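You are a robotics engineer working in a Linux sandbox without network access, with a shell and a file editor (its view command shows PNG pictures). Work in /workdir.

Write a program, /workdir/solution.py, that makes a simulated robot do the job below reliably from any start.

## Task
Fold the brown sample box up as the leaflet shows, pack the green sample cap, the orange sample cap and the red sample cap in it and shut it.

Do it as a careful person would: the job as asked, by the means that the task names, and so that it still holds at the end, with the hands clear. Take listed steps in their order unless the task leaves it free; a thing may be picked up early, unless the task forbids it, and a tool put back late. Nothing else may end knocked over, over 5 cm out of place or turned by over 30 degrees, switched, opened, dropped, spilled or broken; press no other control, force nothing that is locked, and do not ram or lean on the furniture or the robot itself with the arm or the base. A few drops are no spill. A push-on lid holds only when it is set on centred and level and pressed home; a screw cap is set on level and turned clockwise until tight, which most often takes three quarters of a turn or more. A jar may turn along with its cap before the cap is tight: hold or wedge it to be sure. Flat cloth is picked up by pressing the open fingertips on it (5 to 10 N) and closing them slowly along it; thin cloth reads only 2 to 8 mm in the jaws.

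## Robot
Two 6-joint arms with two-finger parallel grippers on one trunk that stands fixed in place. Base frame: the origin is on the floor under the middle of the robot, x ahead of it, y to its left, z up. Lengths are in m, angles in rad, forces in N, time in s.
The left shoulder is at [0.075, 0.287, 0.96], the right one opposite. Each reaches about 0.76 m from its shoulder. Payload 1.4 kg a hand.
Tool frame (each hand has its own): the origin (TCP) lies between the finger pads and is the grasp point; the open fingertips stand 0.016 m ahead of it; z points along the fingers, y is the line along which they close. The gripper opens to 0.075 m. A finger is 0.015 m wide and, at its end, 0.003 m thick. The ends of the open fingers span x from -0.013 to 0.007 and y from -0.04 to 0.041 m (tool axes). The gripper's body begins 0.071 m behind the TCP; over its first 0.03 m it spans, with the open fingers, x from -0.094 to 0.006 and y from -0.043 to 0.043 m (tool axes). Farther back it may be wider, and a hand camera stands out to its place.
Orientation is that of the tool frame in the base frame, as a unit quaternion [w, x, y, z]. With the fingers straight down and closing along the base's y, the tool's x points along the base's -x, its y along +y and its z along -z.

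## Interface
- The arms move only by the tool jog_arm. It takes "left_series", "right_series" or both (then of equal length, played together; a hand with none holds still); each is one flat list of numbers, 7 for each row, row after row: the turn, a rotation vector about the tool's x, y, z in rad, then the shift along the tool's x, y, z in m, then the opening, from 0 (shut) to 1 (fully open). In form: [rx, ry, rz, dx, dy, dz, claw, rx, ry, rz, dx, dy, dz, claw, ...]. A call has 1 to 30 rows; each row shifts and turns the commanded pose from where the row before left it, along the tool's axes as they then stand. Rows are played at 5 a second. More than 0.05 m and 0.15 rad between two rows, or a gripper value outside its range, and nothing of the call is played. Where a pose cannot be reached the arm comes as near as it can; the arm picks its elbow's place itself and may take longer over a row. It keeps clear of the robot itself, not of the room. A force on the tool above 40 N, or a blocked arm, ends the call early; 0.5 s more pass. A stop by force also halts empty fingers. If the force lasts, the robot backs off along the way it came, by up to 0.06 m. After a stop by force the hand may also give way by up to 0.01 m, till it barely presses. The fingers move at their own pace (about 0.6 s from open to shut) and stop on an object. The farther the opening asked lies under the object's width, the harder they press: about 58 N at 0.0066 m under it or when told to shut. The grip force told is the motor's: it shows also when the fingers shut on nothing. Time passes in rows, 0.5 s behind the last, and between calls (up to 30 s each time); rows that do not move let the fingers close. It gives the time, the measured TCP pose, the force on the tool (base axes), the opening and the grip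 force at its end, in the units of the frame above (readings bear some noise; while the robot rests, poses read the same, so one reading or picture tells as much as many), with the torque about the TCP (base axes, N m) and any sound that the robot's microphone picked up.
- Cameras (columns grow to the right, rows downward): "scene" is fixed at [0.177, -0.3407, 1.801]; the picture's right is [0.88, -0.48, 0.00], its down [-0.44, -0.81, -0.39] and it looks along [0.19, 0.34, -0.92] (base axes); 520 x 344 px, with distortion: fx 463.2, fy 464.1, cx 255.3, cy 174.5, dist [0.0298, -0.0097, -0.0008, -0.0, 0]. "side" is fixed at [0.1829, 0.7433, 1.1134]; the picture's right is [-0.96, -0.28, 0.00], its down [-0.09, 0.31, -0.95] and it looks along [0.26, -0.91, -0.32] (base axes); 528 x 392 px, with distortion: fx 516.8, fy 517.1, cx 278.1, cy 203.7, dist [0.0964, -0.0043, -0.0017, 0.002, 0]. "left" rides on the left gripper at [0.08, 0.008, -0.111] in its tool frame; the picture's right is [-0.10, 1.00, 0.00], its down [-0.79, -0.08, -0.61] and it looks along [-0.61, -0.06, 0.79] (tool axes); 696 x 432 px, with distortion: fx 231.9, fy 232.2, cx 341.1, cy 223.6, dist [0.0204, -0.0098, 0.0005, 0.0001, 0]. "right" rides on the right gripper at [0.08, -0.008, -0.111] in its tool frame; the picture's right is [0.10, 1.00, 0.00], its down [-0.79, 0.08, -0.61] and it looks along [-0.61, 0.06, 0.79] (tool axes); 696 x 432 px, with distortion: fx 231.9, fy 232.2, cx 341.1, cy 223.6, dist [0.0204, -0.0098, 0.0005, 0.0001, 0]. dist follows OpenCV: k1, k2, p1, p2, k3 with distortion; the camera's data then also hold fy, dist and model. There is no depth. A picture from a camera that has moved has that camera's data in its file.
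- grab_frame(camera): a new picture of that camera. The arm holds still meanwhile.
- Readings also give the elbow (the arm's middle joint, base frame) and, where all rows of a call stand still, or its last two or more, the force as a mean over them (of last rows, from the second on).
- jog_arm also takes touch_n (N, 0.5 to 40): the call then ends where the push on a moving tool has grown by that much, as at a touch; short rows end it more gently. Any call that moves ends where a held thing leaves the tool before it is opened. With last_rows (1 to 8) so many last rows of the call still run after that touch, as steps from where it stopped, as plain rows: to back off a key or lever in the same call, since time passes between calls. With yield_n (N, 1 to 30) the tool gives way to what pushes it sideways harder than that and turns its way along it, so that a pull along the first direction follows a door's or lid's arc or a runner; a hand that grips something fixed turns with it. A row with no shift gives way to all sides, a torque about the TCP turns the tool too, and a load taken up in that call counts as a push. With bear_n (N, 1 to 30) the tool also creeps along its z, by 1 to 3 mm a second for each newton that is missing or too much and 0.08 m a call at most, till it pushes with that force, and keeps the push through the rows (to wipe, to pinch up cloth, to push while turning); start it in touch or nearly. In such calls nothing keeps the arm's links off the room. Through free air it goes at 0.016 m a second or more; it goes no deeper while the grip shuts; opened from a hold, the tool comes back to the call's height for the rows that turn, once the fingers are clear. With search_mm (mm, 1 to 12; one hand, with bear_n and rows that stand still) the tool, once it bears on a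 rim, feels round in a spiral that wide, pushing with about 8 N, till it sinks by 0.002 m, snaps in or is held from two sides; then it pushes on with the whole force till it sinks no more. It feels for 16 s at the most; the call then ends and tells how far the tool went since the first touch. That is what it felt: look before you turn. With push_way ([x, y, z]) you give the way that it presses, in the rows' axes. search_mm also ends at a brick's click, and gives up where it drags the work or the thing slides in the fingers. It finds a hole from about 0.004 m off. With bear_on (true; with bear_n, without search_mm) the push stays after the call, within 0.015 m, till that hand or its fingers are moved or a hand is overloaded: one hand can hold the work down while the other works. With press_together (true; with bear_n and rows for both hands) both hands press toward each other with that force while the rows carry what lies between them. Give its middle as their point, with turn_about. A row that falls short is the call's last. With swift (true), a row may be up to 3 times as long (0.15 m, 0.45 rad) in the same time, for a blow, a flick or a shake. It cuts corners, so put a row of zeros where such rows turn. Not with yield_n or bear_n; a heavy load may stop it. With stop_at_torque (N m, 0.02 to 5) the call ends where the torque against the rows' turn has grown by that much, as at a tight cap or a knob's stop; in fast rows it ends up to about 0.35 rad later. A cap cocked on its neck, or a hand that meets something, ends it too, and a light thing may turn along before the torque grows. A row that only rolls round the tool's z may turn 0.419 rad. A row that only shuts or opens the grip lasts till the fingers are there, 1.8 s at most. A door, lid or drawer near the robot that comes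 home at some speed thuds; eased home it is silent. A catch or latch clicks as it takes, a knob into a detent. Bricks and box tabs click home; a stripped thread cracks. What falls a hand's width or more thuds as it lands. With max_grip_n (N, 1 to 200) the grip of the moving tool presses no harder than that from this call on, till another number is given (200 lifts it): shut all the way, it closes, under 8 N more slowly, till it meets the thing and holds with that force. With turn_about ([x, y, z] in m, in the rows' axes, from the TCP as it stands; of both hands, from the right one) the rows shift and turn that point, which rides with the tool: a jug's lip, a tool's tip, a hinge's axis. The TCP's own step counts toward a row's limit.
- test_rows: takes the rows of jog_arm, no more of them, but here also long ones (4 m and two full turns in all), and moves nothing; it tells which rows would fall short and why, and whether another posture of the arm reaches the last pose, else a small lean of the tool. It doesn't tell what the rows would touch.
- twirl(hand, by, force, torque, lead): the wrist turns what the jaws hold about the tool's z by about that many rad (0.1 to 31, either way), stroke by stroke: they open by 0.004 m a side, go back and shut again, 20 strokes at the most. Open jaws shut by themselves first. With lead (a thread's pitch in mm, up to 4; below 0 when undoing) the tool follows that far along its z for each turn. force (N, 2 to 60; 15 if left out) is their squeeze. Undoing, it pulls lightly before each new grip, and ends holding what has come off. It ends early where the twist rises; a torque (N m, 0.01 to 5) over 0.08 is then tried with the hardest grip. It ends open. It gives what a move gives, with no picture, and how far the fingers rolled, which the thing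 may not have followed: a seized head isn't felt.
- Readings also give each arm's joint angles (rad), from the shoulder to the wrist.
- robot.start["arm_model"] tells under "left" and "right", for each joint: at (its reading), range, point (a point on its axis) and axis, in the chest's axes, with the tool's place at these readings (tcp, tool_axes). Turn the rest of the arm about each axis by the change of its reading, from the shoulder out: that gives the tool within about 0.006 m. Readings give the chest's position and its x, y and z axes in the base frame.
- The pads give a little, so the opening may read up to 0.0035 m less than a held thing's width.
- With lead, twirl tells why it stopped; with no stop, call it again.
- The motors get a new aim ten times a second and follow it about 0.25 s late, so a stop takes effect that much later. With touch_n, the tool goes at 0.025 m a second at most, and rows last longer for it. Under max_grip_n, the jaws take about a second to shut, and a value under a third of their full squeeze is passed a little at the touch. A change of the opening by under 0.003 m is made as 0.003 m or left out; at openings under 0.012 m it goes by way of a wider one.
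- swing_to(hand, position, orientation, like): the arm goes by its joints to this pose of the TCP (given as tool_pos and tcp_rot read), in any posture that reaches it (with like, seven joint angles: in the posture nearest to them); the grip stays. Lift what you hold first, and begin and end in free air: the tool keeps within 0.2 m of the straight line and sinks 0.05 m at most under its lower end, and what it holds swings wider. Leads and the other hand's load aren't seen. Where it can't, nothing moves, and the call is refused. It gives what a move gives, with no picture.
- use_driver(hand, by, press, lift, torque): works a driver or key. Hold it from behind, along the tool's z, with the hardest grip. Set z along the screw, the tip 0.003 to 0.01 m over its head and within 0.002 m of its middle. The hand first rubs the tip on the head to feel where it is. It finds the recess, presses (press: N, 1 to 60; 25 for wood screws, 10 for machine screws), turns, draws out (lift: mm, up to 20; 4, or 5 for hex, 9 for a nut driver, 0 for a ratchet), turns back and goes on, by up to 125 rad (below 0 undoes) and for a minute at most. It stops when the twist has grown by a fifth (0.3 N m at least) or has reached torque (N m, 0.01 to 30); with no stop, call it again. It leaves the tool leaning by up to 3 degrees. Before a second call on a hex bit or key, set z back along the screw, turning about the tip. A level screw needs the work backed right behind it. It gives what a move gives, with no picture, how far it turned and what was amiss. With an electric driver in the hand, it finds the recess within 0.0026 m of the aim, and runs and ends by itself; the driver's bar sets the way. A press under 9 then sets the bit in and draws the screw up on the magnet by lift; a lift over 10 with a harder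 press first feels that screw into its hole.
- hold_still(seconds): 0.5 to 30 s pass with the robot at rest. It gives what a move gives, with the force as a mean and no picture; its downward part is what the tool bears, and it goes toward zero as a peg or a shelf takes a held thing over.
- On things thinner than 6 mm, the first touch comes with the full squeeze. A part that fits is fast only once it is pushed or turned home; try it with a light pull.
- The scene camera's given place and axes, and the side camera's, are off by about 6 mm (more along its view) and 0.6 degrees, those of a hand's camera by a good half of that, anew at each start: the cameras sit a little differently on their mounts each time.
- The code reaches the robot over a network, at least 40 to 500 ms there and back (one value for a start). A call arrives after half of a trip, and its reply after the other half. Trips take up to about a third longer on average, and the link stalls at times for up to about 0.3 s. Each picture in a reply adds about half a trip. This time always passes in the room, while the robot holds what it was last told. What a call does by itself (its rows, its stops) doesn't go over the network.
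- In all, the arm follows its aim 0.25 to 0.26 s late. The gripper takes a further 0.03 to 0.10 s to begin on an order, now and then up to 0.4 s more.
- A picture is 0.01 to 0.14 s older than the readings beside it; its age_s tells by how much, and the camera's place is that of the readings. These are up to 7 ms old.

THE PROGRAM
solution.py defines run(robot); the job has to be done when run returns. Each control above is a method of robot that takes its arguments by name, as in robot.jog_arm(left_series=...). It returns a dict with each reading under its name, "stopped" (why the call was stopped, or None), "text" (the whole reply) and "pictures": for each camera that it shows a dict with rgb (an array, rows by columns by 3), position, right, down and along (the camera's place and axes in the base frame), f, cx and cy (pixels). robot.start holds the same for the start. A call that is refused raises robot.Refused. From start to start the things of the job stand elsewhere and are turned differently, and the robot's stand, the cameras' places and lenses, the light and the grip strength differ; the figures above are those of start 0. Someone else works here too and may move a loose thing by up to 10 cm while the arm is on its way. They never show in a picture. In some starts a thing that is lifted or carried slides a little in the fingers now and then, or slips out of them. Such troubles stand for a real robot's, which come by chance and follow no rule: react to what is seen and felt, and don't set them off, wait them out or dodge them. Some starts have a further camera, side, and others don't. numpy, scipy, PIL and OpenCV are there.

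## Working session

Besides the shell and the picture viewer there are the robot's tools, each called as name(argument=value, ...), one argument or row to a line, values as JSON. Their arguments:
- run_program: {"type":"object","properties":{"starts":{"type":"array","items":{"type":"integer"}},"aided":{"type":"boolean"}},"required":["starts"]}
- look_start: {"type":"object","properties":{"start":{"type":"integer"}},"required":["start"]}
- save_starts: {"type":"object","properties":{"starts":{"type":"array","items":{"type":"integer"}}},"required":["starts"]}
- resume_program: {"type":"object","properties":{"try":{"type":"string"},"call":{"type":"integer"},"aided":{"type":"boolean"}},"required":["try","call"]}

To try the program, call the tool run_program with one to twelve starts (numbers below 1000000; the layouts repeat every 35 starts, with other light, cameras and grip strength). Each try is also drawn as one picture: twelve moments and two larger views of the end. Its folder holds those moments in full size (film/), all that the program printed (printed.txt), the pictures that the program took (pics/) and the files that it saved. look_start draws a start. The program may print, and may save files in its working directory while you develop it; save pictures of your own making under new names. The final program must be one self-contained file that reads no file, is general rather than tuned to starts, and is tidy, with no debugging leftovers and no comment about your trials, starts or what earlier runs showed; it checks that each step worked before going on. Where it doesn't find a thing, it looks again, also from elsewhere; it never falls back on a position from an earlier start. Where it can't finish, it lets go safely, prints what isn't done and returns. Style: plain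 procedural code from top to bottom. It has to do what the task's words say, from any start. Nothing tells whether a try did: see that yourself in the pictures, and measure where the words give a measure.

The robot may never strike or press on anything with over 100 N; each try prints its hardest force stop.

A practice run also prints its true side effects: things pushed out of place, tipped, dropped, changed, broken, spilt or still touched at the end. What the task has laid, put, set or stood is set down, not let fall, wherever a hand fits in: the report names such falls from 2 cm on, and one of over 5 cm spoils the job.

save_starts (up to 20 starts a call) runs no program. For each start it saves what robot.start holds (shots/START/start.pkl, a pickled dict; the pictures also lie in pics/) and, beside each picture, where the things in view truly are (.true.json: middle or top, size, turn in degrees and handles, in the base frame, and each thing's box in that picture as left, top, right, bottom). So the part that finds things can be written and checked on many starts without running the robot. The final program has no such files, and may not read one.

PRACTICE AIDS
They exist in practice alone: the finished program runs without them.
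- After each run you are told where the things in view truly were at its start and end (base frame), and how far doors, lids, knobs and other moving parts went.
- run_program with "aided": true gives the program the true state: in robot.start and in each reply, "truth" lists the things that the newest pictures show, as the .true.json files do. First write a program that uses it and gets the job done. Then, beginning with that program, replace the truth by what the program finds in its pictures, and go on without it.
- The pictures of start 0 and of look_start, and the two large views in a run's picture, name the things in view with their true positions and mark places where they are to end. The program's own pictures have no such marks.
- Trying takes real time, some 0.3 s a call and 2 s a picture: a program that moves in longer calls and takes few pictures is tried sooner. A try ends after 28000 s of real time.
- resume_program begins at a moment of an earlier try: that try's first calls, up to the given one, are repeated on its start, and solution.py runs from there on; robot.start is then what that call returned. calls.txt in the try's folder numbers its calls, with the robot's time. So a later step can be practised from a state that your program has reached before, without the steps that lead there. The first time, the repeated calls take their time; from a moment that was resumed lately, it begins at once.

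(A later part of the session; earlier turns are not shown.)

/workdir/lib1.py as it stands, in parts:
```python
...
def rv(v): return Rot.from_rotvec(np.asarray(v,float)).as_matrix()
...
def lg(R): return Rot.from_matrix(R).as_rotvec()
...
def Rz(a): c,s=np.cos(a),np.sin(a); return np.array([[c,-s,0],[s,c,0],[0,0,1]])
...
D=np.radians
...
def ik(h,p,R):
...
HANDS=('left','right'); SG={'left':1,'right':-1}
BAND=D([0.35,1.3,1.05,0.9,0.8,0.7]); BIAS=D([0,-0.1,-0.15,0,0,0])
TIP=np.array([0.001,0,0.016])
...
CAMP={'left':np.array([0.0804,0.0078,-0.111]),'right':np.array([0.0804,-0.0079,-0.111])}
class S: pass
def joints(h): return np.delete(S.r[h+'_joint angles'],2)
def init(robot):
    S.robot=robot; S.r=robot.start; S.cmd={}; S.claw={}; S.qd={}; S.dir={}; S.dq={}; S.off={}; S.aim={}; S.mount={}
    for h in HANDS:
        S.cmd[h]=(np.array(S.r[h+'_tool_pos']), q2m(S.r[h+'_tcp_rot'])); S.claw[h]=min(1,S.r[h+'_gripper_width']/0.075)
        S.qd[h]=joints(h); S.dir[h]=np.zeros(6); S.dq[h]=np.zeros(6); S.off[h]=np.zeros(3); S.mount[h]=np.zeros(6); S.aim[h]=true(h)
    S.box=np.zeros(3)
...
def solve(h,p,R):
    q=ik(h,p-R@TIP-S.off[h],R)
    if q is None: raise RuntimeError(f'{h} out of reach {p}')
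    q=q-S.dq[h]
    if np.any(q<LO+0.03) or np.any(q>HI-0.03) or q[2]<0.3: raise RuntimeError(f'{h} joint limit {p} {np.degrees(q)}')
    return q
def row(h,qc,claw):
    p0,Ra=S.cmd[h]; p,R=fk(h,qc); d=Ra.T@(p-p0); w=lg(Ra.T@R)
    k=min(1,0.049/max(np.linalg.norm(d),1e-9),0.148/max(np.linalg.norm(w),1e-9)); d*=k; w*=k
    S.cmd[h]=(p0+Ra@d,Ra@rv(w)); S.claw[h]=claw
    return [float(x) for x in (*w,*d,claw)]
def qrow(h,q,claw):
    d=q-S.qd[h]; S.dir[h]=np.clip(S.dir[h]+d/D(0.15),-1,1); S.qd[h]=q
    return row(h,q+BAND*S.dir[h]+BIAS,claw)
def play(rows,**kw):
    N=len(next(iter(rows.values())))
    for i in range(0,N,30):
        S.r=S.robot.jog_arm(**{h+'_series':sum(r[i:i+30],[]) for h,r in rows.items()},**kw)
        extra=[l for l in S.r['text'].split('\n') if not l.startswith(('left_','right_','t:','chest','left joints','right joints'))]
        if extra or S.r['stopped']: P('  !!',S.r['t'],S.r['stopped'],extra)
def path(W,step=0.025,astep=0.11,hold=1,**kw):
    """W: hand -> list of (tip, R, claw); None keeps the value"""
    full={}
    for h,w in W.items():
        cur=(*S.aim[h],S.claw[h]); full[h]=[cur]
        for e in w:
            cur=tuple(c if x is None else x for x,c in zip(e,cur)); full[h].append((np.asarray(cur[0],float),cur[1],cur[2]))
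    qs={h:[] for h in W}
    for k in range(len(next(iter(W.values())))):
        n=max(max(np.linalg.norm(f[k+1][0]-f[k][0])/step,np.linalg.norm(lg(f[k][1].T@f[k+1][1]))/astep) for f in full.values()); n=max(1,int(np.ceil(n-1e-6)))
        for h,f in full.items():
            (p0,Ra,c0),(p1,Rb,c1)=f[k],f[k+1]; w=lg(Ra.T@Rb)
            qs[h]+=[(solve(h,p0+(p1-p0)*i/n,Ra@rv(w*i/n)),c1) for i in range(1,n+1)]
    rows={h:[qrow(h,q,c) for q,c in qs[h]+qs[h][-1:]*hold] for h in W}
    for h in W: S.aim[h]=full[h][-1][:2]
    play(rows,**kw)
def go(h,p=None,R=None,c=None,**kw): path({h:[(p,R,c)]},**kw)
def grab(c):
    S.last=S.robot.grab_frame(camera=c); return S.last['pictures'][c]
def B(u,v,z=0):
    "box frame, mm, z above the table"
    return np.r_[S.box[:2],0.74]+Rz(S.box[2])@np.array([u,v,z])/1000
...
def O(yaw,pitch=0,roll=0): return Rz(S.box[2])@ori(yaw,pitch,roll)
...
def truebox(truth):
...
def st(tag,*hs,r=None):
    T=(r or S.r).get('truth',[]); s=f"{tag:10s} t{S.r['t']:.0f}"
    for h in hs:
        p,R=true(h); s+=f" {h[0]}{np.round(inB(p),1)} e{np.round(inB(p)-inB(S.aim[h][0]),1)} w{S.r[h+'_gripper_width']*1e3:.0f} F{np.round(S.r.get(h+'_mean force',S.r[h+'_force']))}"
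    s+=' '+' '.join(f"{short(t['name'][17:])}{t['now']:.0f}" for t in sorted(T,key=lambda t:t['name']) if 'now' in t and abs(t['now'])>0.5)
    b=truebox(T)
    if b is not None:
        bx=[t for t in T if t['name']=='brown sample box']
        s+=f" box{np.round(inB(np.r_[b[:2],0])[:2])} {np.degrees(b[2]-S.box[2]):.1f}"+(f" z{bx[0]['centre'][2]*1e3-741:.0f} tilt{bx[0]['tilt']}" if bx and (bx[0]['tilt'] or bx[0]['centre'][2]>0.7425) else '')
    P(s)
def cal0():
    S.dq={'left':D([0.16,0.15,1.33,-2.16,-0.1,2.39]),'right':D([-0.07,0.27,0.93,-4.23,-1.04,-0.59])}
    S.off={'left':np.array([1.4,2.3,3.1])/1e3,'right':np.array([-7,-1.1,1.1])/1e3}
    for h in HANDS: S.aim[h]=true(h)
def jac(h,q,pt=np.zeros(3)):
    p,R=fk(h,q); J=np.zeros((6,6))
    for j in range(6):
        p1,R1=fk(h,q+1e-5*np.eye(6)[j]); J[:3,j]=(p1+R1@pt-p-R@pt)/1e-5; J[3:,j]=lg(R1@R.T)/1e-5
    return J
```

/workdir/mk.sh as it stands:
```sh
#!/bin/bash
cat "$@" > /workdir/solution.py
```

```bash
cd /workdir; cat > t.py <<'E'
exec(open('lib1.py').read())
start,log=pickle.load(open(f'runs/005_start0/log.pkl','rb'))
for hh in HANDS:
    L=[l for l in log if l[0]==hh and l[2] is None]
    dat=[]
    for h,r,pic,cmd in L:
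        q=np.delete(r[h+'_joint angles'],2); dat.append((ik(h,*cmd)-q,jac(h,q),np.array(r[h+'_force']),np.array(r[h+'_moment'])))
    for name,f in dict(p3=lambda J:np.linalg.pinv(J[:3].T),f3=lambda J:np.c_[np.linalg.inv(J[:3,:3].T),np.zeros((3,3))],full=lambda J:np.linalg.inv(J.T)[:3],
        **{f'w{w}':(lambda J,w=w:(np.linalg.inv(J@J.T+np.diag([0,0,0,w,w,w]))@J)[:3]) for w in (0.1,1,10,100)}).items():
        A=np.vstack([-f(J)*e for e,J,F,M in dat]); b=np.concatenate([d[2] for d in dat])
        k,*_=np.linalg.lstsq(A,b,rcond=None); print(hh,name,np.round(k,1),round(np.std(A@k-b),2),round(b.std(),2))
E
python3 t.py
```

```text
left p3 [ 28.   15.4  95.7   6.5 -10.9 -84.4] 1.06 2.25
left f3 [18.1  8.7 34.6  0.   0.   0. ] 1.37 2.25
left full [14.2 21.6 19.9 -0.5  6.8 -1.4] 0.86 2.25
left w0.1 [16.3 24.8 28.2  2.5  7.3 -1.5] 0.83 2.25
left w1 [22.6 22.1 65.5  7.8 -8.1 -3.6] 0.95 2.25
left w10 [ 29.5  16.2  90.7   6.8 -10.8 -49.9] 1.05 2.25
left w100 [ 28.5  15.5  95.1   6.5 -11.  -81.1] 1.06 2.25
right p3 [ 22.5  18.8 123.7  12.6   3.3  39.5] 1.41 2.61
right f3 [21.2 12.3 39.6  0.   0.   0. ] 1.56 2.61
right full [ 26.8  25.   20.5  -4.4 -16.5   3. ] 0.86 2.61
right w0.1 [ 26.6  28.6  32.6   0.5 -19.6   3.1] 0.92 2.61
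right w1 [23.8 23.6 81.9  8.7  8.2  8.4] 1.28 2.61
right w10 [ 22.6  19.3 117.3  12.2   4.3  28.3] 1.39 2.61
right w100 [ 22.4  18.8 123.   12.6   3.4  38.5] 1.41 2.61
```

```bash
cd /workdir; python3 - <<'E'
s=open('lib1.py').read()
s=s.replace("""        if extra or S.r['stopped']""","""        LOG.append(({h:ik(h,*S.cmd[h]) for h in HANDS},{k:v for k,v in S.r.items() if k!='pictures'})); pickle.dump(LOG,open('log.pkl','wb'))
        if extra or S.r['stopped']""").replace("class S: pass","class S: pass\nLOG=[]")
s=s.replace(""" w{S.r[h+'_gripper_width']*1e3:.0f} F""",""" r{np.round(np.degrees(lg(R@S.aim[h][1].T)),1)} w{S.r[h+'_gripper_width']*1e3:.0f} F""")
open('lib1.py','w').write(s)
E
cat > exp/e6.py <<'E'
def run(robot):
    init(robot); cal0(); S.box=truebox(robot.start['truth'])
    rng=np.random.default_rng(0)
    h='right'
    for p,R in ((B(-60,-185,0),O(20,0)),(B(60,-185,0),O(50,30))):
        go(h,p+[0,0,0.05],R,0,hold=2); go(h,p+[0,0,-0.02],hold=2); st('press',h)
        for k in range(14):
            go(h,p+[0,0,-0.022]+rng.uniform(-1,1,3)*[0.012,0.012,0.008],R@rv(rng.uniform(-1,1,3)*0.06),hold=3); st('k',h)
        go(h,p+[0,0,0.05],R)
    path({'left':[(B(0,150,60),O(0,0,0),0)],'right':[(B(0,-40,60),O(70,20),0)]},hold=3)
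    go('right',B(0,-40,-18),hold=2); st('hold','right')
    h='left'
    for z in (10,2,-4): go(h,B(0,150,z),hold=2); st(f'z{z}',h)
    for v in (142,134,126,118):
        go(h,B(0,v,-3),hold=2); st(f'v{v}',h)
    grab('left')
    for z in (-1,1,3,5,8,12,16,22,30):
        go(h,B(0,118,z),hold=1); st(f'z{z}',h)
        if z in (5,16): grab('left')
    go('left',B(0,160,45),hold=2); st('off','left')
E
./mk.sh lib1.py exp/e6.py
```

```text
(no output)
```

run_program(
  starts=[0],
  aided=true,
)

```text
start 0: the program ran to its end; ended at 96 s after 56 calls; force stops 0; side effects: sample pack is still touched; picture: runs/008_start0/film.png
truly, at the start (base frame, m): brown sample box middle [0.378, 0.014, 0.741], turned -88.0 degrees; sample cap middle [0.31, 0.229, 0.753], turned -104.0 degrees; brown sample box inside top [0.38, 0.014, 0.743], turned -88.0 degrees; sample cap middle [0.351, -0.22, 0.753], turned 77.0 degrees; sample cap middle [0.515, -0.219, 0.753], turned 14.0 degrees; brown sample box left front ear middle [0.285, 0.133, 0.741], turned to 0.0 degrees (shut 90.0, open 0.0); brown sample box wall top middle [0.267, 0.01, 0.741], turned to -0.0 degrees (shut 90.0, open 0.0); brown sample box inner wall middle [0.244, 0.009, 0.741], turned to 0.0 degrees (shut 90.0, open 0.0); brown sample box front wall middle [0.291, 0.011, 0.741], turned to -0.0 degrees (shut 90.0, open 0.0); brown sample box left side middle [0.374, 0.136, 0.741], turned to 0.0 degrees (shut 90.0, open 0.0); brown sample box right front ear middle [0.294, -0.111, 0.741], turned to 0.0 degrees (shut 90.0, open 0.0); brown sample box left back ear middle [0.46, 0.139, 0.741], turned to 0.0 degrees (shut 90.0, open 0.0); brown sample box back wall middle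 [0.465, 0.017, 0.741], turned to -0.0 degrees (shut 90.0, open 0.0); brown sample box right side middle [0.383, -0.108, 0.741], turned to 0.0 degrees (shut 90.0, open 0.0); brown sample box right back ear middle [0.469, -0.104, 0.741], turned to 0.0 degrees (shut 90.0, open 0.0); brown sample box left lid wing middle [0.546, 0.133, 0.741], turned to 0.0 degrees (shut 90.0, open 0.0)
truly, at the end (base frame, m): brown sample box middle [0.379, 0.014, 0.741], turned -88.0 degrees; sample cap middle [0.311, 0.296, 0.753], turned -100.0 degrees; brown sample box inside top [0.38, 0.014, 0.743], turned -88.0 degrees; sample cap middle [0.351, -0.22, 0.753], turned 77.0 degrees; sample cap middle [0.515, -0.219, 0.753], turned 14.0 degrees; brown sample box left side middle [0.374, 0.136, 0.741], turned to 0.0 degrees (shut 90.0, open 0.0); brown sample box right side middle [0.383, -0.108, 0.742], turned to 0.1 degrees (shut 90.0, open 0.0); brown sample box front wall middle [0.291, 0.011, 0.742], turned to 0.0 degrees (shut 90.0, open 0.0); brown sample box back wall middle [0.466, 0.018, 0.741], turned to 0.0 degrees (shut 90.0, open 0.0); brown sample box right front ear middle [0.294, -0.111, 0.742], turned to 0.0 degrees (shut 90.0, open 0.0); brown sample box left front ear middle [0.285, 0.133, 0.742], turned to -0.0 degrees (shut 90.0, open 0.0); brown sample box wall top middle [0.268, 0.01, 0.742], turned to -0.0 degrees (shut 90.0, open 0.0); brown sample box left back ear middle [0.46, 0.139, 0.741], turned to 0.0 degrees (shut 90.0, open 0.0); brown sample box right back ear middle [0.47, -0.104, 0.742], turned to 0.1 degrees (shut 90.0, open 0.0); brown sample box inner wall middle [0.244, 0.009, 0.742], turned to -0.0 degrees (shut 90.0, open 0.0); brown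 sample box lid middle [0.548, 0.021, 0.742], turned to -0.0 degrees (shut 90.0, open 0.0)
truly, parts that move: brown sample box left front ear turns from 90 (shut) to 0 (open) degrees: 0 at the start, 0 to 0 on the way, -0 at the end; brown sample box wall top turns from 90 (shut) to 0 (open) degrees: -0 at the start, -0 to -0 on the way, -0 at the end; brown sample box inner wall turns from 90 (shut) to 0 (open) degrees: 0 at the start, 0 to 0 on the way, -0 at the end; brown sample box front wall turns from 90 (shut) to 0 (open) degrees: -0 at the start, -0 to -0 on the way, 0 at the end; brown sample box left side turns from 90 (shut) to 0 (open) degrees: 0 at the start, 0 to 10.2 on the way, 0 at the end; brown sample box right front ear turns from 90 (shut) to 0 (open) degrees: 0 at the start, 0 to 0 on the way, 0 at the end; brown sample box left back ear turns from 90 (shut) to 0 (open) degrees: 0 at the start, 0 to 0 on the way, 0 at the end; brown sample box back wall turns from 90 (shut) to 0 (open) degrees: -0 at the start, -0 to -0 on the way, 0 at the end
```

```bash
cd /workdir; grep -v '^k' runs/008_start0/out.txt; cat > t.py <<'E'
exec(open('lib1.py').read())
log=pickle.load(open('runs/008_start0/log.pkl','rb'))
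h='right'
dat=[]
for qc,r in log[:35]:
    q=np.delete(r[h+'_joint angles'],2); 
    if h+'_mean force' not in r: continue
    dat.append((qc[h]-q,jac(h,q),np.array(r[h+'_mean force']),np.array(r[h+'_moment'])))
for name,f in dict(p3=lambda J:np.linalg.pinv(J[:3].T),full=lambda J:np.linalg.inv(J.T)[:3],
        **{f'w{w}':(lambda J,w=w:(np.linalg.inv(J@J.T+np.diag([0,0,0,w,w,w]))@J)[:3]) for w in (0.1,1)}).items():
    A=np.vstack([-f(J)*e for e,J,F,M in dat]); b=np.concatenate([d[2] for d in dat])
    k,*_=np.linalg.lstsq(A,b,rcond=None); print(name,np.round(k,1),round(np.std(A@k-b),2),round(b.std(),2))
E=np.array([d[0] for d in dat]); T=np.array([-J.T@np.r_[F,M] for e,J,F,M in dat])
print(' | '.join('%.1f %.2f r%.2f sd%.2f'%(*np.polyfit(E[:,j],T[:,j],1),np.corrcoef(E[:,j],T[:,j])[0,1],T[:,j].std()) for j in range(6)))
for e,t,d in list(zip(E,T,dat))[1:12]: print(np.round(np.degrees(e),1),np.round(t,2),d[2],d[3])
E
python3 t.py
```

```text
press      t6 r[ -69.5 -187.1   -4.7] e[-9.5 -2.1 15.3] r[-0.8  2.2 -0.5] w0 F[-1. -1. 18.]  box[-0. -0.] 0.0
press      t38 r[  49.2 -186.2   -4. ] e[-10.8  -1.2  16. ] r[0.3 2.6 0.2] w0 F[-7. -3. 18.]  box[0. 0.] -0.1
hold       t69 r[ -6.5 -43.3  -0.1] e[-6.5 -3.3 17.9] r[-1.   1.2 -0.6] w0 F[-3. -3. 14.]  box[-0. -0.] 0.0
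z10        t71 l[ -3.3 152.6   6.1] e[-3.3  2.6 -3.9] r[ 0.2  0.5 -0.2] w0 F[-0. -1.  1.]  box[0. 0.] -0.0
z2         t73 l[ -2.8 152.4  -0.2] e[-2.8  2.4 -2.2] r[ 0.1  0.3 -0.2] w0 F[ 0. -1.  2.]  box[0. 0.] -0.0
z-4        t74 l[ -2.7 152.   -3.4] e[-2.7  2.   0.6] r[ 0.   0.3 -0.3] w0 F[ 0. -1.  5.]  box[0. 0.] -0.0
v142       t76 l[ -2.8 143.4  -2.7] e[-2.8  1.4  0.3] r[ 0.3  0.3 -0.1] w0 F[-4.  3.  1.]  box[0. 0.] -0.2
v134       t77 l[ -2.6 142.3  -2.8] e[-2.6  8.3  0.2] r[ 1.3  0.5 -0.1] w0 F[-4.  4.  2.]  box[0. 0.] -0.2
v126       t79 l[ -2.3 142.6  -2.5] e[-2.3 16.6  0.5] r[ 2.9  0.9 -0.2] w0 F[-4.  6.  2.]  box[0. 0.] -0.2
v118       t80 l[ -2.2 141.2  -2.2] e[-2.2 23.2  0.8] r[ 4.3  0.8 -0.3] w0 F[-4.  8.  3.]  box[0. 0.] -0.2
z-1        t82 l[ -1.7 141.3  -1.6] e[-1.7 23.3 -0.6] r[ 4.3  0.7 -0.3] w0 F[ 1.  5. -2.]  box[0. 0.] -0.2
z1         t84 l[ -1.8 141.3  -1.1] e[-1.8 23.3 -2.1] r[ 4.4  0.8 -0.2] w0 F[-0.  6. -3.] LS1 box[0. 0.] -0.2
z3         t85 l[ -1.7 141.7  -0.4] e[-1.7 23.7 -3.4] r[ 4.5  0.8 -0.2] w0 F[ 0.  6. -3.] LS2 box[0. 0.] -0.2
z5         t86 l[ -1.9 141.8   0.8] e[-1.9 23.8 -4.2] r[ 4.6  1.  -0.2] w0 F[ 0.  7. -4.] LS4 box[0. 0.] -0.2
z8         t88 l[ -2.6 141.3   3. ] e[-2.6 23.3 -5. ] r[ 4.7  1.1 -0.2] w0 F[ 1.  4. -5.] LS7 box[0. 0.] -0.2
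z12        t89 l[ -1.6 140.8   5.9] e[-1.6 22.8 -6.1] r[ 4.6  0.9 -0.2] w0 F[ 1.  5. -6.] LS10 box[0. 0.] -0.2
z16        t91 l[ -0.  119.   18.5] e[-0.   1.   2.5] r[ 0.9  0.1 -0.4] w0 F[ 0. -1. -2.]  box[0. 0.] -0.2
z22        t93 l[  0.8 117.4  21.6] e[ 0.8 -0.6 -0.4] r[ 0.5 -0.  -0.1] w0 F[-0. -0. -3.]  box[0. 0.] -0.2
z30        t94 l[  0.6 117.4  29.8] e[ 0.6 -0.6 -0.2] r[ 0.4 -0.1 -0.1] w0 F[-0.  1. -3.]  box[0. 0.] -0.2
off        t96 l[ -1.7 164.   45.1] e[-1.7  4.   0.1] r[0.5 0.6 0.2] w0 F[ 4. -2. -1.]  box[0. 0.] -0.2
p3 [67.4 70.3 72.3 21.5  5.3 73.4] 1.81 9.28
full [55.  75.9 39.5 12.7 -1.1  3.3] 2.38 9.28
w0.1 [57.4 76.9 43.4 14.  12.1  3.1] 1.97 9.28
w1 [61.1 61.  60.1 29.9 19.7  3.6] 1.59 9.28
54.8 0.18 r0.93 sd0.64 | 66.7 0.56 r0.83 sd2.14 | 77.9 -0.32 r0.90 sd1.43 | 8.6 -0.34 r0.47 sd0.91 | 9.5 -0.01 r0.77 sd0.35 | 7.8 0.01 r0.86 sd0.17
[ 0.2  3.2  1.4 -5.9 -0.6  0.1] [ 0.25  4.63  1.61 -1.22 -0.16  0.02] [-0.96 -1.29 17.62] [ 0.08 -0.27 -0.03]
[-0.7  3.8  0.7 -7.1  0.8 -1. ] [-0.33  4.53  0.52 -2.22  0.37 -0.12] [-4.18 -0.48 19.26] [ 0.03 -0.26 -0.04]
[ 0.4  0.8 -0.9 -4.5  0.6 -0.6] [ 0.38  0.16 -1.28 -1.26 -0.14  0.04] [-3.04 -2.74  3.78] [ 0.03  0.07 -0.04]
[-1.1  0.2  0.3 -3.8  1.4 -1.4] [-0.78  0.82  0.4  -0.21  0.51 -0.19] [-0.74  2.85  3.03] [-0.04  0.06 -0.05]
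[ 0.7  2.3  1.9 -6.6  0.   1. ] [ 0.71  4.67  2.75 -0.33 -0.28  0.13] [ 2.97 -1.53 15.35] [ 0.08 -0.15  0.04]
[ 0.   0.9 -0.8 -0.2  1.   0.2] [ 0.23 -0.15 -1.13 -0.9  -0.11  0.11] [-2.52 -2.17  1.85] [0.03 0.05 0.05]
[-0.8  4.5  2.4 -5.  -1.1 -1.3] [-0.18  6.31  3.59 -0.57  0.06 -0.14] [ 1.8  2.  20.7] [ 0.    0.03 -0.14]
[ 0.4  0.2 -0.3 -0.5 -3.2  0.9] [ 0.73  1.2   0.73 -0.04 -0.52  0.17] [ 1.65 -2.06  3.75] [-0.06 -0.05  0.05]
[-0.5  2.2  1.3 -2.6  1.1  0.4] [-0.16  3.64  2.89  0.42  0.09  0.03] [ 3.    1.85 10.43] [0.08 0.04 0.03]
[ 0.6  2.8  0.7 -0.3 -3.7 -0.1] [ 0.75  2.62  0.8  -0.82 -0.56  0.06] [ 0.04 -2.53 10.01] [-0.11 -0.06 -0.05]
[-0.5  1.8  1.9 -1.8  1.5 -0.8] [-0.58  3.67  2.67  0.24  0.3  -0.12] [ 1.57  2.99 11.19] [ 0.02  0.04 -0.05]
```

```bash
cd /workdir; python3 - <<'E'
s=open('lib1.py').read()
a=s.index('def qrow'); b=s.index('def play')
s=s[:a]+'''KP=np.array([80,80,80,10,10,10.])
def qrow(h,q,claw,F):
    d=q-S.qd[h]; S.dir[h]=np.clip(S.dir[h]+d/D(0.15),-1,1); S.qd[h]=q
    return row(h,q+BAND*S.dir[h]+BIAS+(jac(h,q,TIP)[:3].T@F/KP if F.any() else 0),claw)
'''+s[b:]
a=s.index('def path'); b=s.index('def grab')
s=s[:a]+'''def path(W,step=0.025,astep=0.11,hold=1,fstep=5,**kw):
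    """W: hand -> list of (tip, R, claw, force); None keeps the value"""
    full={}
    for h,w in W.items():
        cur=(*S.aim[h],S.claw[h],S.F[h]); full[h]=[cur]
        for e in w:
            e=tuple(e)+(None,)*(4-len(e))
            cur=tuple(c if x is None else x for x,c in zip(e,cur)); full[h].append((np.asarray(cur[0],float),cur[1],cur[2],np.asarray(cur[3],float)*np.ones(3)))
    qs={h:[] for h in W}
    for k in range(len(next(iter(W.values())))):
        n=max(max(np.linalg.norm(f[k+1][0]-f[k][0])/step,np.linalg.norm(lg(f[k][1].T@f[k+1][1]))/astep,np.linalg.norm(f[k+1][3]-f[k][3])/fstep) for f in full.values()); n=max(1,int(np.ceil(n-1e-6)))
        for h,f in full.items():
            (p0,Ra,c0,F0),(p1,Rb,c1,F1)=f[k],f[k+1]; w=lg(Ra.T@Rb)
            qs[h]+=[(solve(h,p0+(p1-p0)*i/n,Ra@rv(w*i/n)),c1,F0+(F1-F0)*i/n) for i in range(1,n+1)]
    rows={h:[qrow(h,*e) for e in qs[h]+qs[h][-1:]*hold] for h in W}
    for h in W: S.aim[h]=full[h][-1][:2]; S.F[h]=full[h][-1][3]
    play(rows,**kw)
def go(h,p=None,R=None,c=None,F=None,**kw): path({h:[(p,R,c,F)]},**kw)
def V(u,v,z): return Rz(S.box[2])@np.array([u,v,z],float)
'''+s[b:]
s=s.replace("S.mount={}\n","S.mount={}; S.F={h:np.zeros(3) for h in HANDS}\n")
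s=s.replace("S.off={'left':np.array([1.4,2.3,3.1])/1e3,'right':np.array([-7,-1.1,1.1])/1e3}","S.off={'left':np.array([1.4,2.3,5.8])/1e3,'right':np.array([-7,-1.1,3.1])/1e3}")
open('lib1.py','w').write(s)
E
cat > exp/e7.py <<'E'
def run(robot):
    init(robot); cal0(); S.box=truebox(robot.start['truth'])
    path({'left':[(B(0,152,40),O(0,0,-15),0)],'right':[(B(0,-20,40),O(70,20),0)]},hold=3)
    path({'right':[(B(0,-20,2),),(None,None,None,V(0,0,-14))]},hold=2,step=0.01); st('hold','right')
    h='left'
    go(h,B(0,150,0),step=0.01,hold=2); st('down',h)
    go(h,B(0,145,0),F=V(0,-2,-1),hold=2); st('in',h)
    go(h,B(0,145,0),F=V(0,-8,0),hold=2); st('push',h)
    def arc(a,r=43.5,fn=8,ft=2.5):
        c,s=np.cos(D(a)),np.sin(D(a)); return (B(0,101.5+r*c,r*s),None,None,V(0,-fn*c-ft*s,-fn*s+ft*c))
    for a in (4,8,14,20,28,36,45):
        path({h:[arc(a,ft=min(3,a*0.25))]},hold=2,step=0.003); st(f'a{a}',h)
    grab('left'); grab('side')
    go(h,S.aim[h][0]+V(0,0.02,0),F=0,hold=2,step=0.005); st('off',h); grab('left')
    go(h,hold=20); st('wait',h)
    go(h,B(0,160,3),O(0,0,-30),hold=2); st('low',h)
    for v,z in ((145,3),(135,3),(125,5),(115,10),(108,25),(104,32)):
        go(h,B(0,v,z),hold=2,step=0.005); st(f'v{v}',h)
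    go(h,B(0,140,32),hold=2,step=0.01); st('off',h); grab('left')
    for v in (95,85,75):
        go(h,B(0,v,30),hold=2,step=0.01); st(f'v{v}',h)
        go(h,B(0,140,32),hold=2,step=0.01); st('off',h)
    go(h,hold=20); st('wait',h);grab('left'); grab('side')
E
./mk.sh lib1.py exp/e7.py
```

```text
(no output)
```

run_program(
  starts=[0],
  aided=true,
)

```text
start 0: the program ran to its end; ended at 73 s after 35 calls; force stops 0; side effects: sample pack is still touched; picture: runs/009_start0/film.png
truly, at the start (base frame, m): brown sample box middle [0.378, 0.014, 0.741], turned -88.0 degrees; sample cap middle [0.31, 0.229, 0.753], turned -104.0 degrees; brown sample box inside top [0.38, 0.014, 0.743], turned -88.0 degrees; sample cap middle [0.351, -0.22, 0.753], turned 77.0 degrees; sample cap middle [0.515, -0.219, 0.753], turned 14.0 degrees; brown sample box left front ear middle [0.285, 0.133, 0.741], turned to 0.0 degrees (shut 90.0, open 0.0); brown sample box wall top middle [0.267, 0.01, 0.741], turned to -0.0 degrees (shut 90.0, open 0.0); brown sample box inner wall middle [0.244, 0.009, 0.741], turned to 0.0 degrees (shut 90.0, open 0.0); brown sample box front wall middle [0.291, 0.011, 0.741], turned to -0.0 degrees (shut 90.0, open 0.0); brown sample box left side middle [0.374, 0.136, 0.741], turned to 0.0 degrees (shut 90.0, open 0.0); brown sample box right front ear middle [0.294, -0.111, 0.741], turned to 0.0 degrees (shut 90.0, open 0.0); brown sample box left back ear middle [0.46, 0.139, 0.741], turned to 0.0 degrees (shut 90.0, open 0.0); brown sample box back wall middle [0.465, 0.017, 0.741], turned to -0.0 degrees (shut 90.0, open 0.0); brown sample box right side middle [0.383, -0.108, 0.741], turned to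 0.0 degrees (shut 90.0, open 0.0); brown sample box right back ear middle [0.469, -0.104, 0.741], turned to 0.0 degrees (shut 90.0, open 0.0); brown sample box left lid wing middle [0.546, 0.133, 0.741], turned to 0.0 degrees (shut 90.0, open 0.0)
truly, at the end (base frame, m): brown sample box middle [0.378, 0.014, 0.741], turned -88.0 degrees; sample cap middle [0.31, 0.229, 0.753], turned -104.0 degrees; brown sample box inside top [0.38, 0.014, 0.743], turned -88.0 degrees; sample cap middle [0.351, -0.22, 0.753], turned 77.0 degrees; sample cap middle [0.515, -0.219, 0.753], turned 14.0 degrees; brown sample box left side middle [0.374, 0.136, 0.741], turned to 0.0 degrees (shut 90.0, open 0.0); brown sample box front wall middle [0.291, 0.011, 0.741], turned to 0.0 degrees (shut 90.0, open 0.0); brown sample box right side middle [0.383, -0.108, 0.741], turned to 0.1 degrees (shut 90.0, open 0.0); brown sample box back wall middle [0.466, 0.017, 0.741], turned to 0.1 degrees (shut 90.0, open 0.0); brown sample box left front ear middle [0.285, 0.133, 0.742], turned to 0.0 degrees (shut 90.0, open 0.0); brown sample box left back ear middle [0.46, 0.139, 0.742], turned to 0.1 degrees (shut 90.0, open 0.0); brown sample box wall top middle [0.267, 0.01, 0.742], turned to -0.0 degrees (shut 90.0, open 0.0); brown sample box right front ear middle [0.294, -0.111, 0.742], turned to 0.0 degrees (shut 90.0, open 0.0); brown sample box right back ear middle [0.469, -0.104, 0.742], turned to 0.1 degrees (shut 90.0, open 0.0); brown sample box inner wall middle [0.244, 0.009, 0.742], turned to -0.0 degrees (shut 90.0, open 0.0); brown sample box lid middle [0.547, 0.02, 0.742], turned to -0.0 degrees (shut 90.0, open 0.0)
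truly, parts that move: brown sample box left front ear turns from 90 (shut) to 0 (open) degrees: 0 at the start, 0 to 0 on the way, 0 at the end; brown sample box wall top turns from 90 (shut) to 0 (open) degrees: -0 at the start, -0 to -0 on the way, -0 at the end; brown sample box inner wall turns from 90 (shut) to 0 (open) degrees: 0 at the start, 0 to 0 on the way, -0 at the end; brown sample box front wall turns from 90 (shut) to 0 (open) degrees: -0 at the start, -0 to -0 on the way, 0 at the end; brown sample box left side turns from 90 (shut) to 0 (open) degrees: 0 at the start, 0 to 3.7 on the way, 0 at the end; brown sample box right front ear turns from 90 (shut) to 0 (open) degrees: 0 at the start, 0 to 0 on the way, 0 at the end; brown sample box left back ear turns from 90 (shut) to 0 (open) degrees: 0 at the start, 0 to 0.1 on the way, 0.1 at the end; brown sample box back wall turns from 90 (shut) to 0 (open) degrees: -0 at the start, -0 to 0.1 on the way, 0.1 at the end
```

```bash
cd /workdir; cat > last.sh <<'E'
#!/bin/bash
ls -d /workdir/runs/* | sort | tail -1
E
chmod +x last.sh; cat $(./last.sh)/out.txt
```

```text
hold       t9 r[ -3.9 -23.1   1.6] e[-3.9 -3.1 -0.4] r[-0.7  0.6  0.2] w0 F[ 0. -1. 19.]  box[ 0. -0.] 0.0
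down       t11 l[ -3.4 149.8   0. ] e[-3.4 -0.2  0. ] r[-0.   0.6  0.1] w0 F[0. 1. 2.]  box[ 0. -0.] 0.0
in         t12 l[  0.3 141.6  -0.2] e[ 0.3 -3.4 -0.2] r[-0.8 -0.1 -0.3] w0 F[-4.  3.  2.]  box[ 0. -0.] 0.0
push       t14 l[  0.2 139.9   0.1] e[ 0.2 -5.1  0.1] r[-1.1 -0.1 -0.3] w0 F[-5.  9.  1.]  box[ 0. -0.] 0.0
a4         t16 l[  1.7 139.4   4.1] e[ 1.7 -5.5  1.1] r[-1.2 -0.4 -0.3] w0 F[-0.  8. -4.] LS4 box[-0. -0.] -0.1
a8         t18 l[  2.7 105.2  22.4] e[  2.7 -39.4  16.3] r[-8.1 -0.8 -1. ] w0 F[-0.  1. -2.] LS1 box[-0. -0.] -0.1
a14        t19 l[  5.7 101.5  26.7] e[  5.7 -42.2  16.2] r[-8.7 -1.3 -0.9] w0 F[-0.  1. -2.] LS1 box[-0. -0.] -0.1
a20        t21 l[  6.7 101.1  28.4] e[  6.7 -41.3  13.5] r[-8.8 -1.5 -0.8] w0 F[-0.  1. -2.] LS1 box[-0. -0.] -0.1
a28        t23 l[  7.6 101.1  31.4] e[  7.6 -38.8  11. ] r[-8.7 -1.7 -0.8] w0 F[ 0.  1. -2.] LS1 box[-0. -0.] -0.1
a36        t25 l[ 6.  97.4 35.2] e[  6.  -39.3   9.6] r[-8.4 -1.4 -0.8] w0 F[ 0.  1. -2.] LS1 box[-0. -0.] -0.1
a45        t27 l[ 5.3 98.1 36.1] e[  5.3 -34.1   5.3] r[-7.3 -1.3 -0.9] w0 F[-1.  0. -3.] LS1 box[-0. -0.] -0.1
off        t30 l[ -5.5 149.   32.3] e[-5.5 -3.2  1.5] r[-1.1  0.9 -0.3] w0 F[ 4. -1. -2.] LS1 box[ 0. -0.] 0.0
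wait       t36 l[ -6.2 150.   32.4] e[-6.2 -2.3  1.6] r[-1.   1.1 -0.3] w0 F[ 2. -1. -2.] LS1 box[ 0. -0.] 0.0
low        t38 l[ -3.2 163.3   0.1] e[-3.2  3.3 -2.9] r[0.3 0.7 0.1] w0 F[-0.  0.  2.] LS1 box[ 0. -0.] 0.0
v145       t39 l[ -3.4 145.7   1.3] e[-3.4  0.7 -1.7] r[-0.   0.6 -0.1] w0 F[-3.  1.  2.] LS1 box[0. 0.] -0.0
v135       t41 l[  1.5 140.1   1.8] e[ 1.5  5.1 -1.2] r[0.6 0.4 0.5] w0 F[-4.  4.  4.]  box[0. 0.] -0.0
v125       t43 l[  1.7 139.8   2.5] e[ 1.7 14.8 -2.5] r[2.4 0.8 0.5] w0 F[-2.  7.  3.]  box[ 0. -0.] -0.2
v115       t45 l[  1.1 139.    2.9] e[ 1.1 24.  -7.1] r[5.3 0.6 0.8] w0 F[ 1.  7. -1.]  box[ 0. -0.] -0.2
v108       t47 l[  3.3 112.   22.5] e[ 3.3  4.  -2.5] r[ 1.5 -0.1  0.4] w0 F[-0.  0. -2.]  box[ 0. -0.] -0.2
v104       t49 l[  2.5 107.9  29.2] e[ 2.5  3.9 -2.8] r[ 1.4 -0.1  0.2] w0 F[-0.  1. -2.]  box[ 0. -0.] -0.2
off        t51 l[ -1.4 141.4  30.9] e[-1.4  1.4 -1.1] r[ 0.3  0.5 -0.4] w0 F[ 4. -1. -2.]  box[ 0. -0.] -0.2
v95        t54 l[ 2.9 94.9 29.8] e[ 2.9 -0.1 -0.2] r[ 0.1 -0.2  0.1] w0 F[-4.  1.  1.]  box[ 0. -0.] -0.2
off        t56 l[ -2.1 139.8  30.9] e[-2.1 -0.2 -1.1] r[0.1 0.5 0. ] w0 F[ 4. -1. -2.]  box[0. 0.] -0.2
v85        t58 l[ 1.5 84.3 29.9] e[ 1.5 -0.7 -0.1] r[ 0.  -0.4 -0.1] w0 F[-4.  2.  2.]  box[0. 0.] -0.2
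off        t61 l[ -1.5 141.1  31.1] e[-1.5  1.1 -0.9] r[ 0.2  0.6 -0.3] w0 F[ 4. -0. -2.]  box[0. 0.] -0.2
v75        t64 l[ 1.4 75.4 29.8] e[ 1.4  0.4 -0.2] r[ 0.1 -0.2 -0.2] w0 F[-4.  2.  2.]  box[0. 0.] -0.2
off        t66 l[ -1.2 140.1  30.5] e[-1.2  0.1 -1.5] r[ 0.2  0.5 -0.2] w0 F[ 4. -0. -2.]  box[0. 0.] -0.2
wait       t71 l[ -1.5 141.   30.6] e[-1.5  1.  -1.4] r[ 0.2  0.5 -0.1] w0 F[ 4. -1. -2.]  box[0. 0.] -0.2
```

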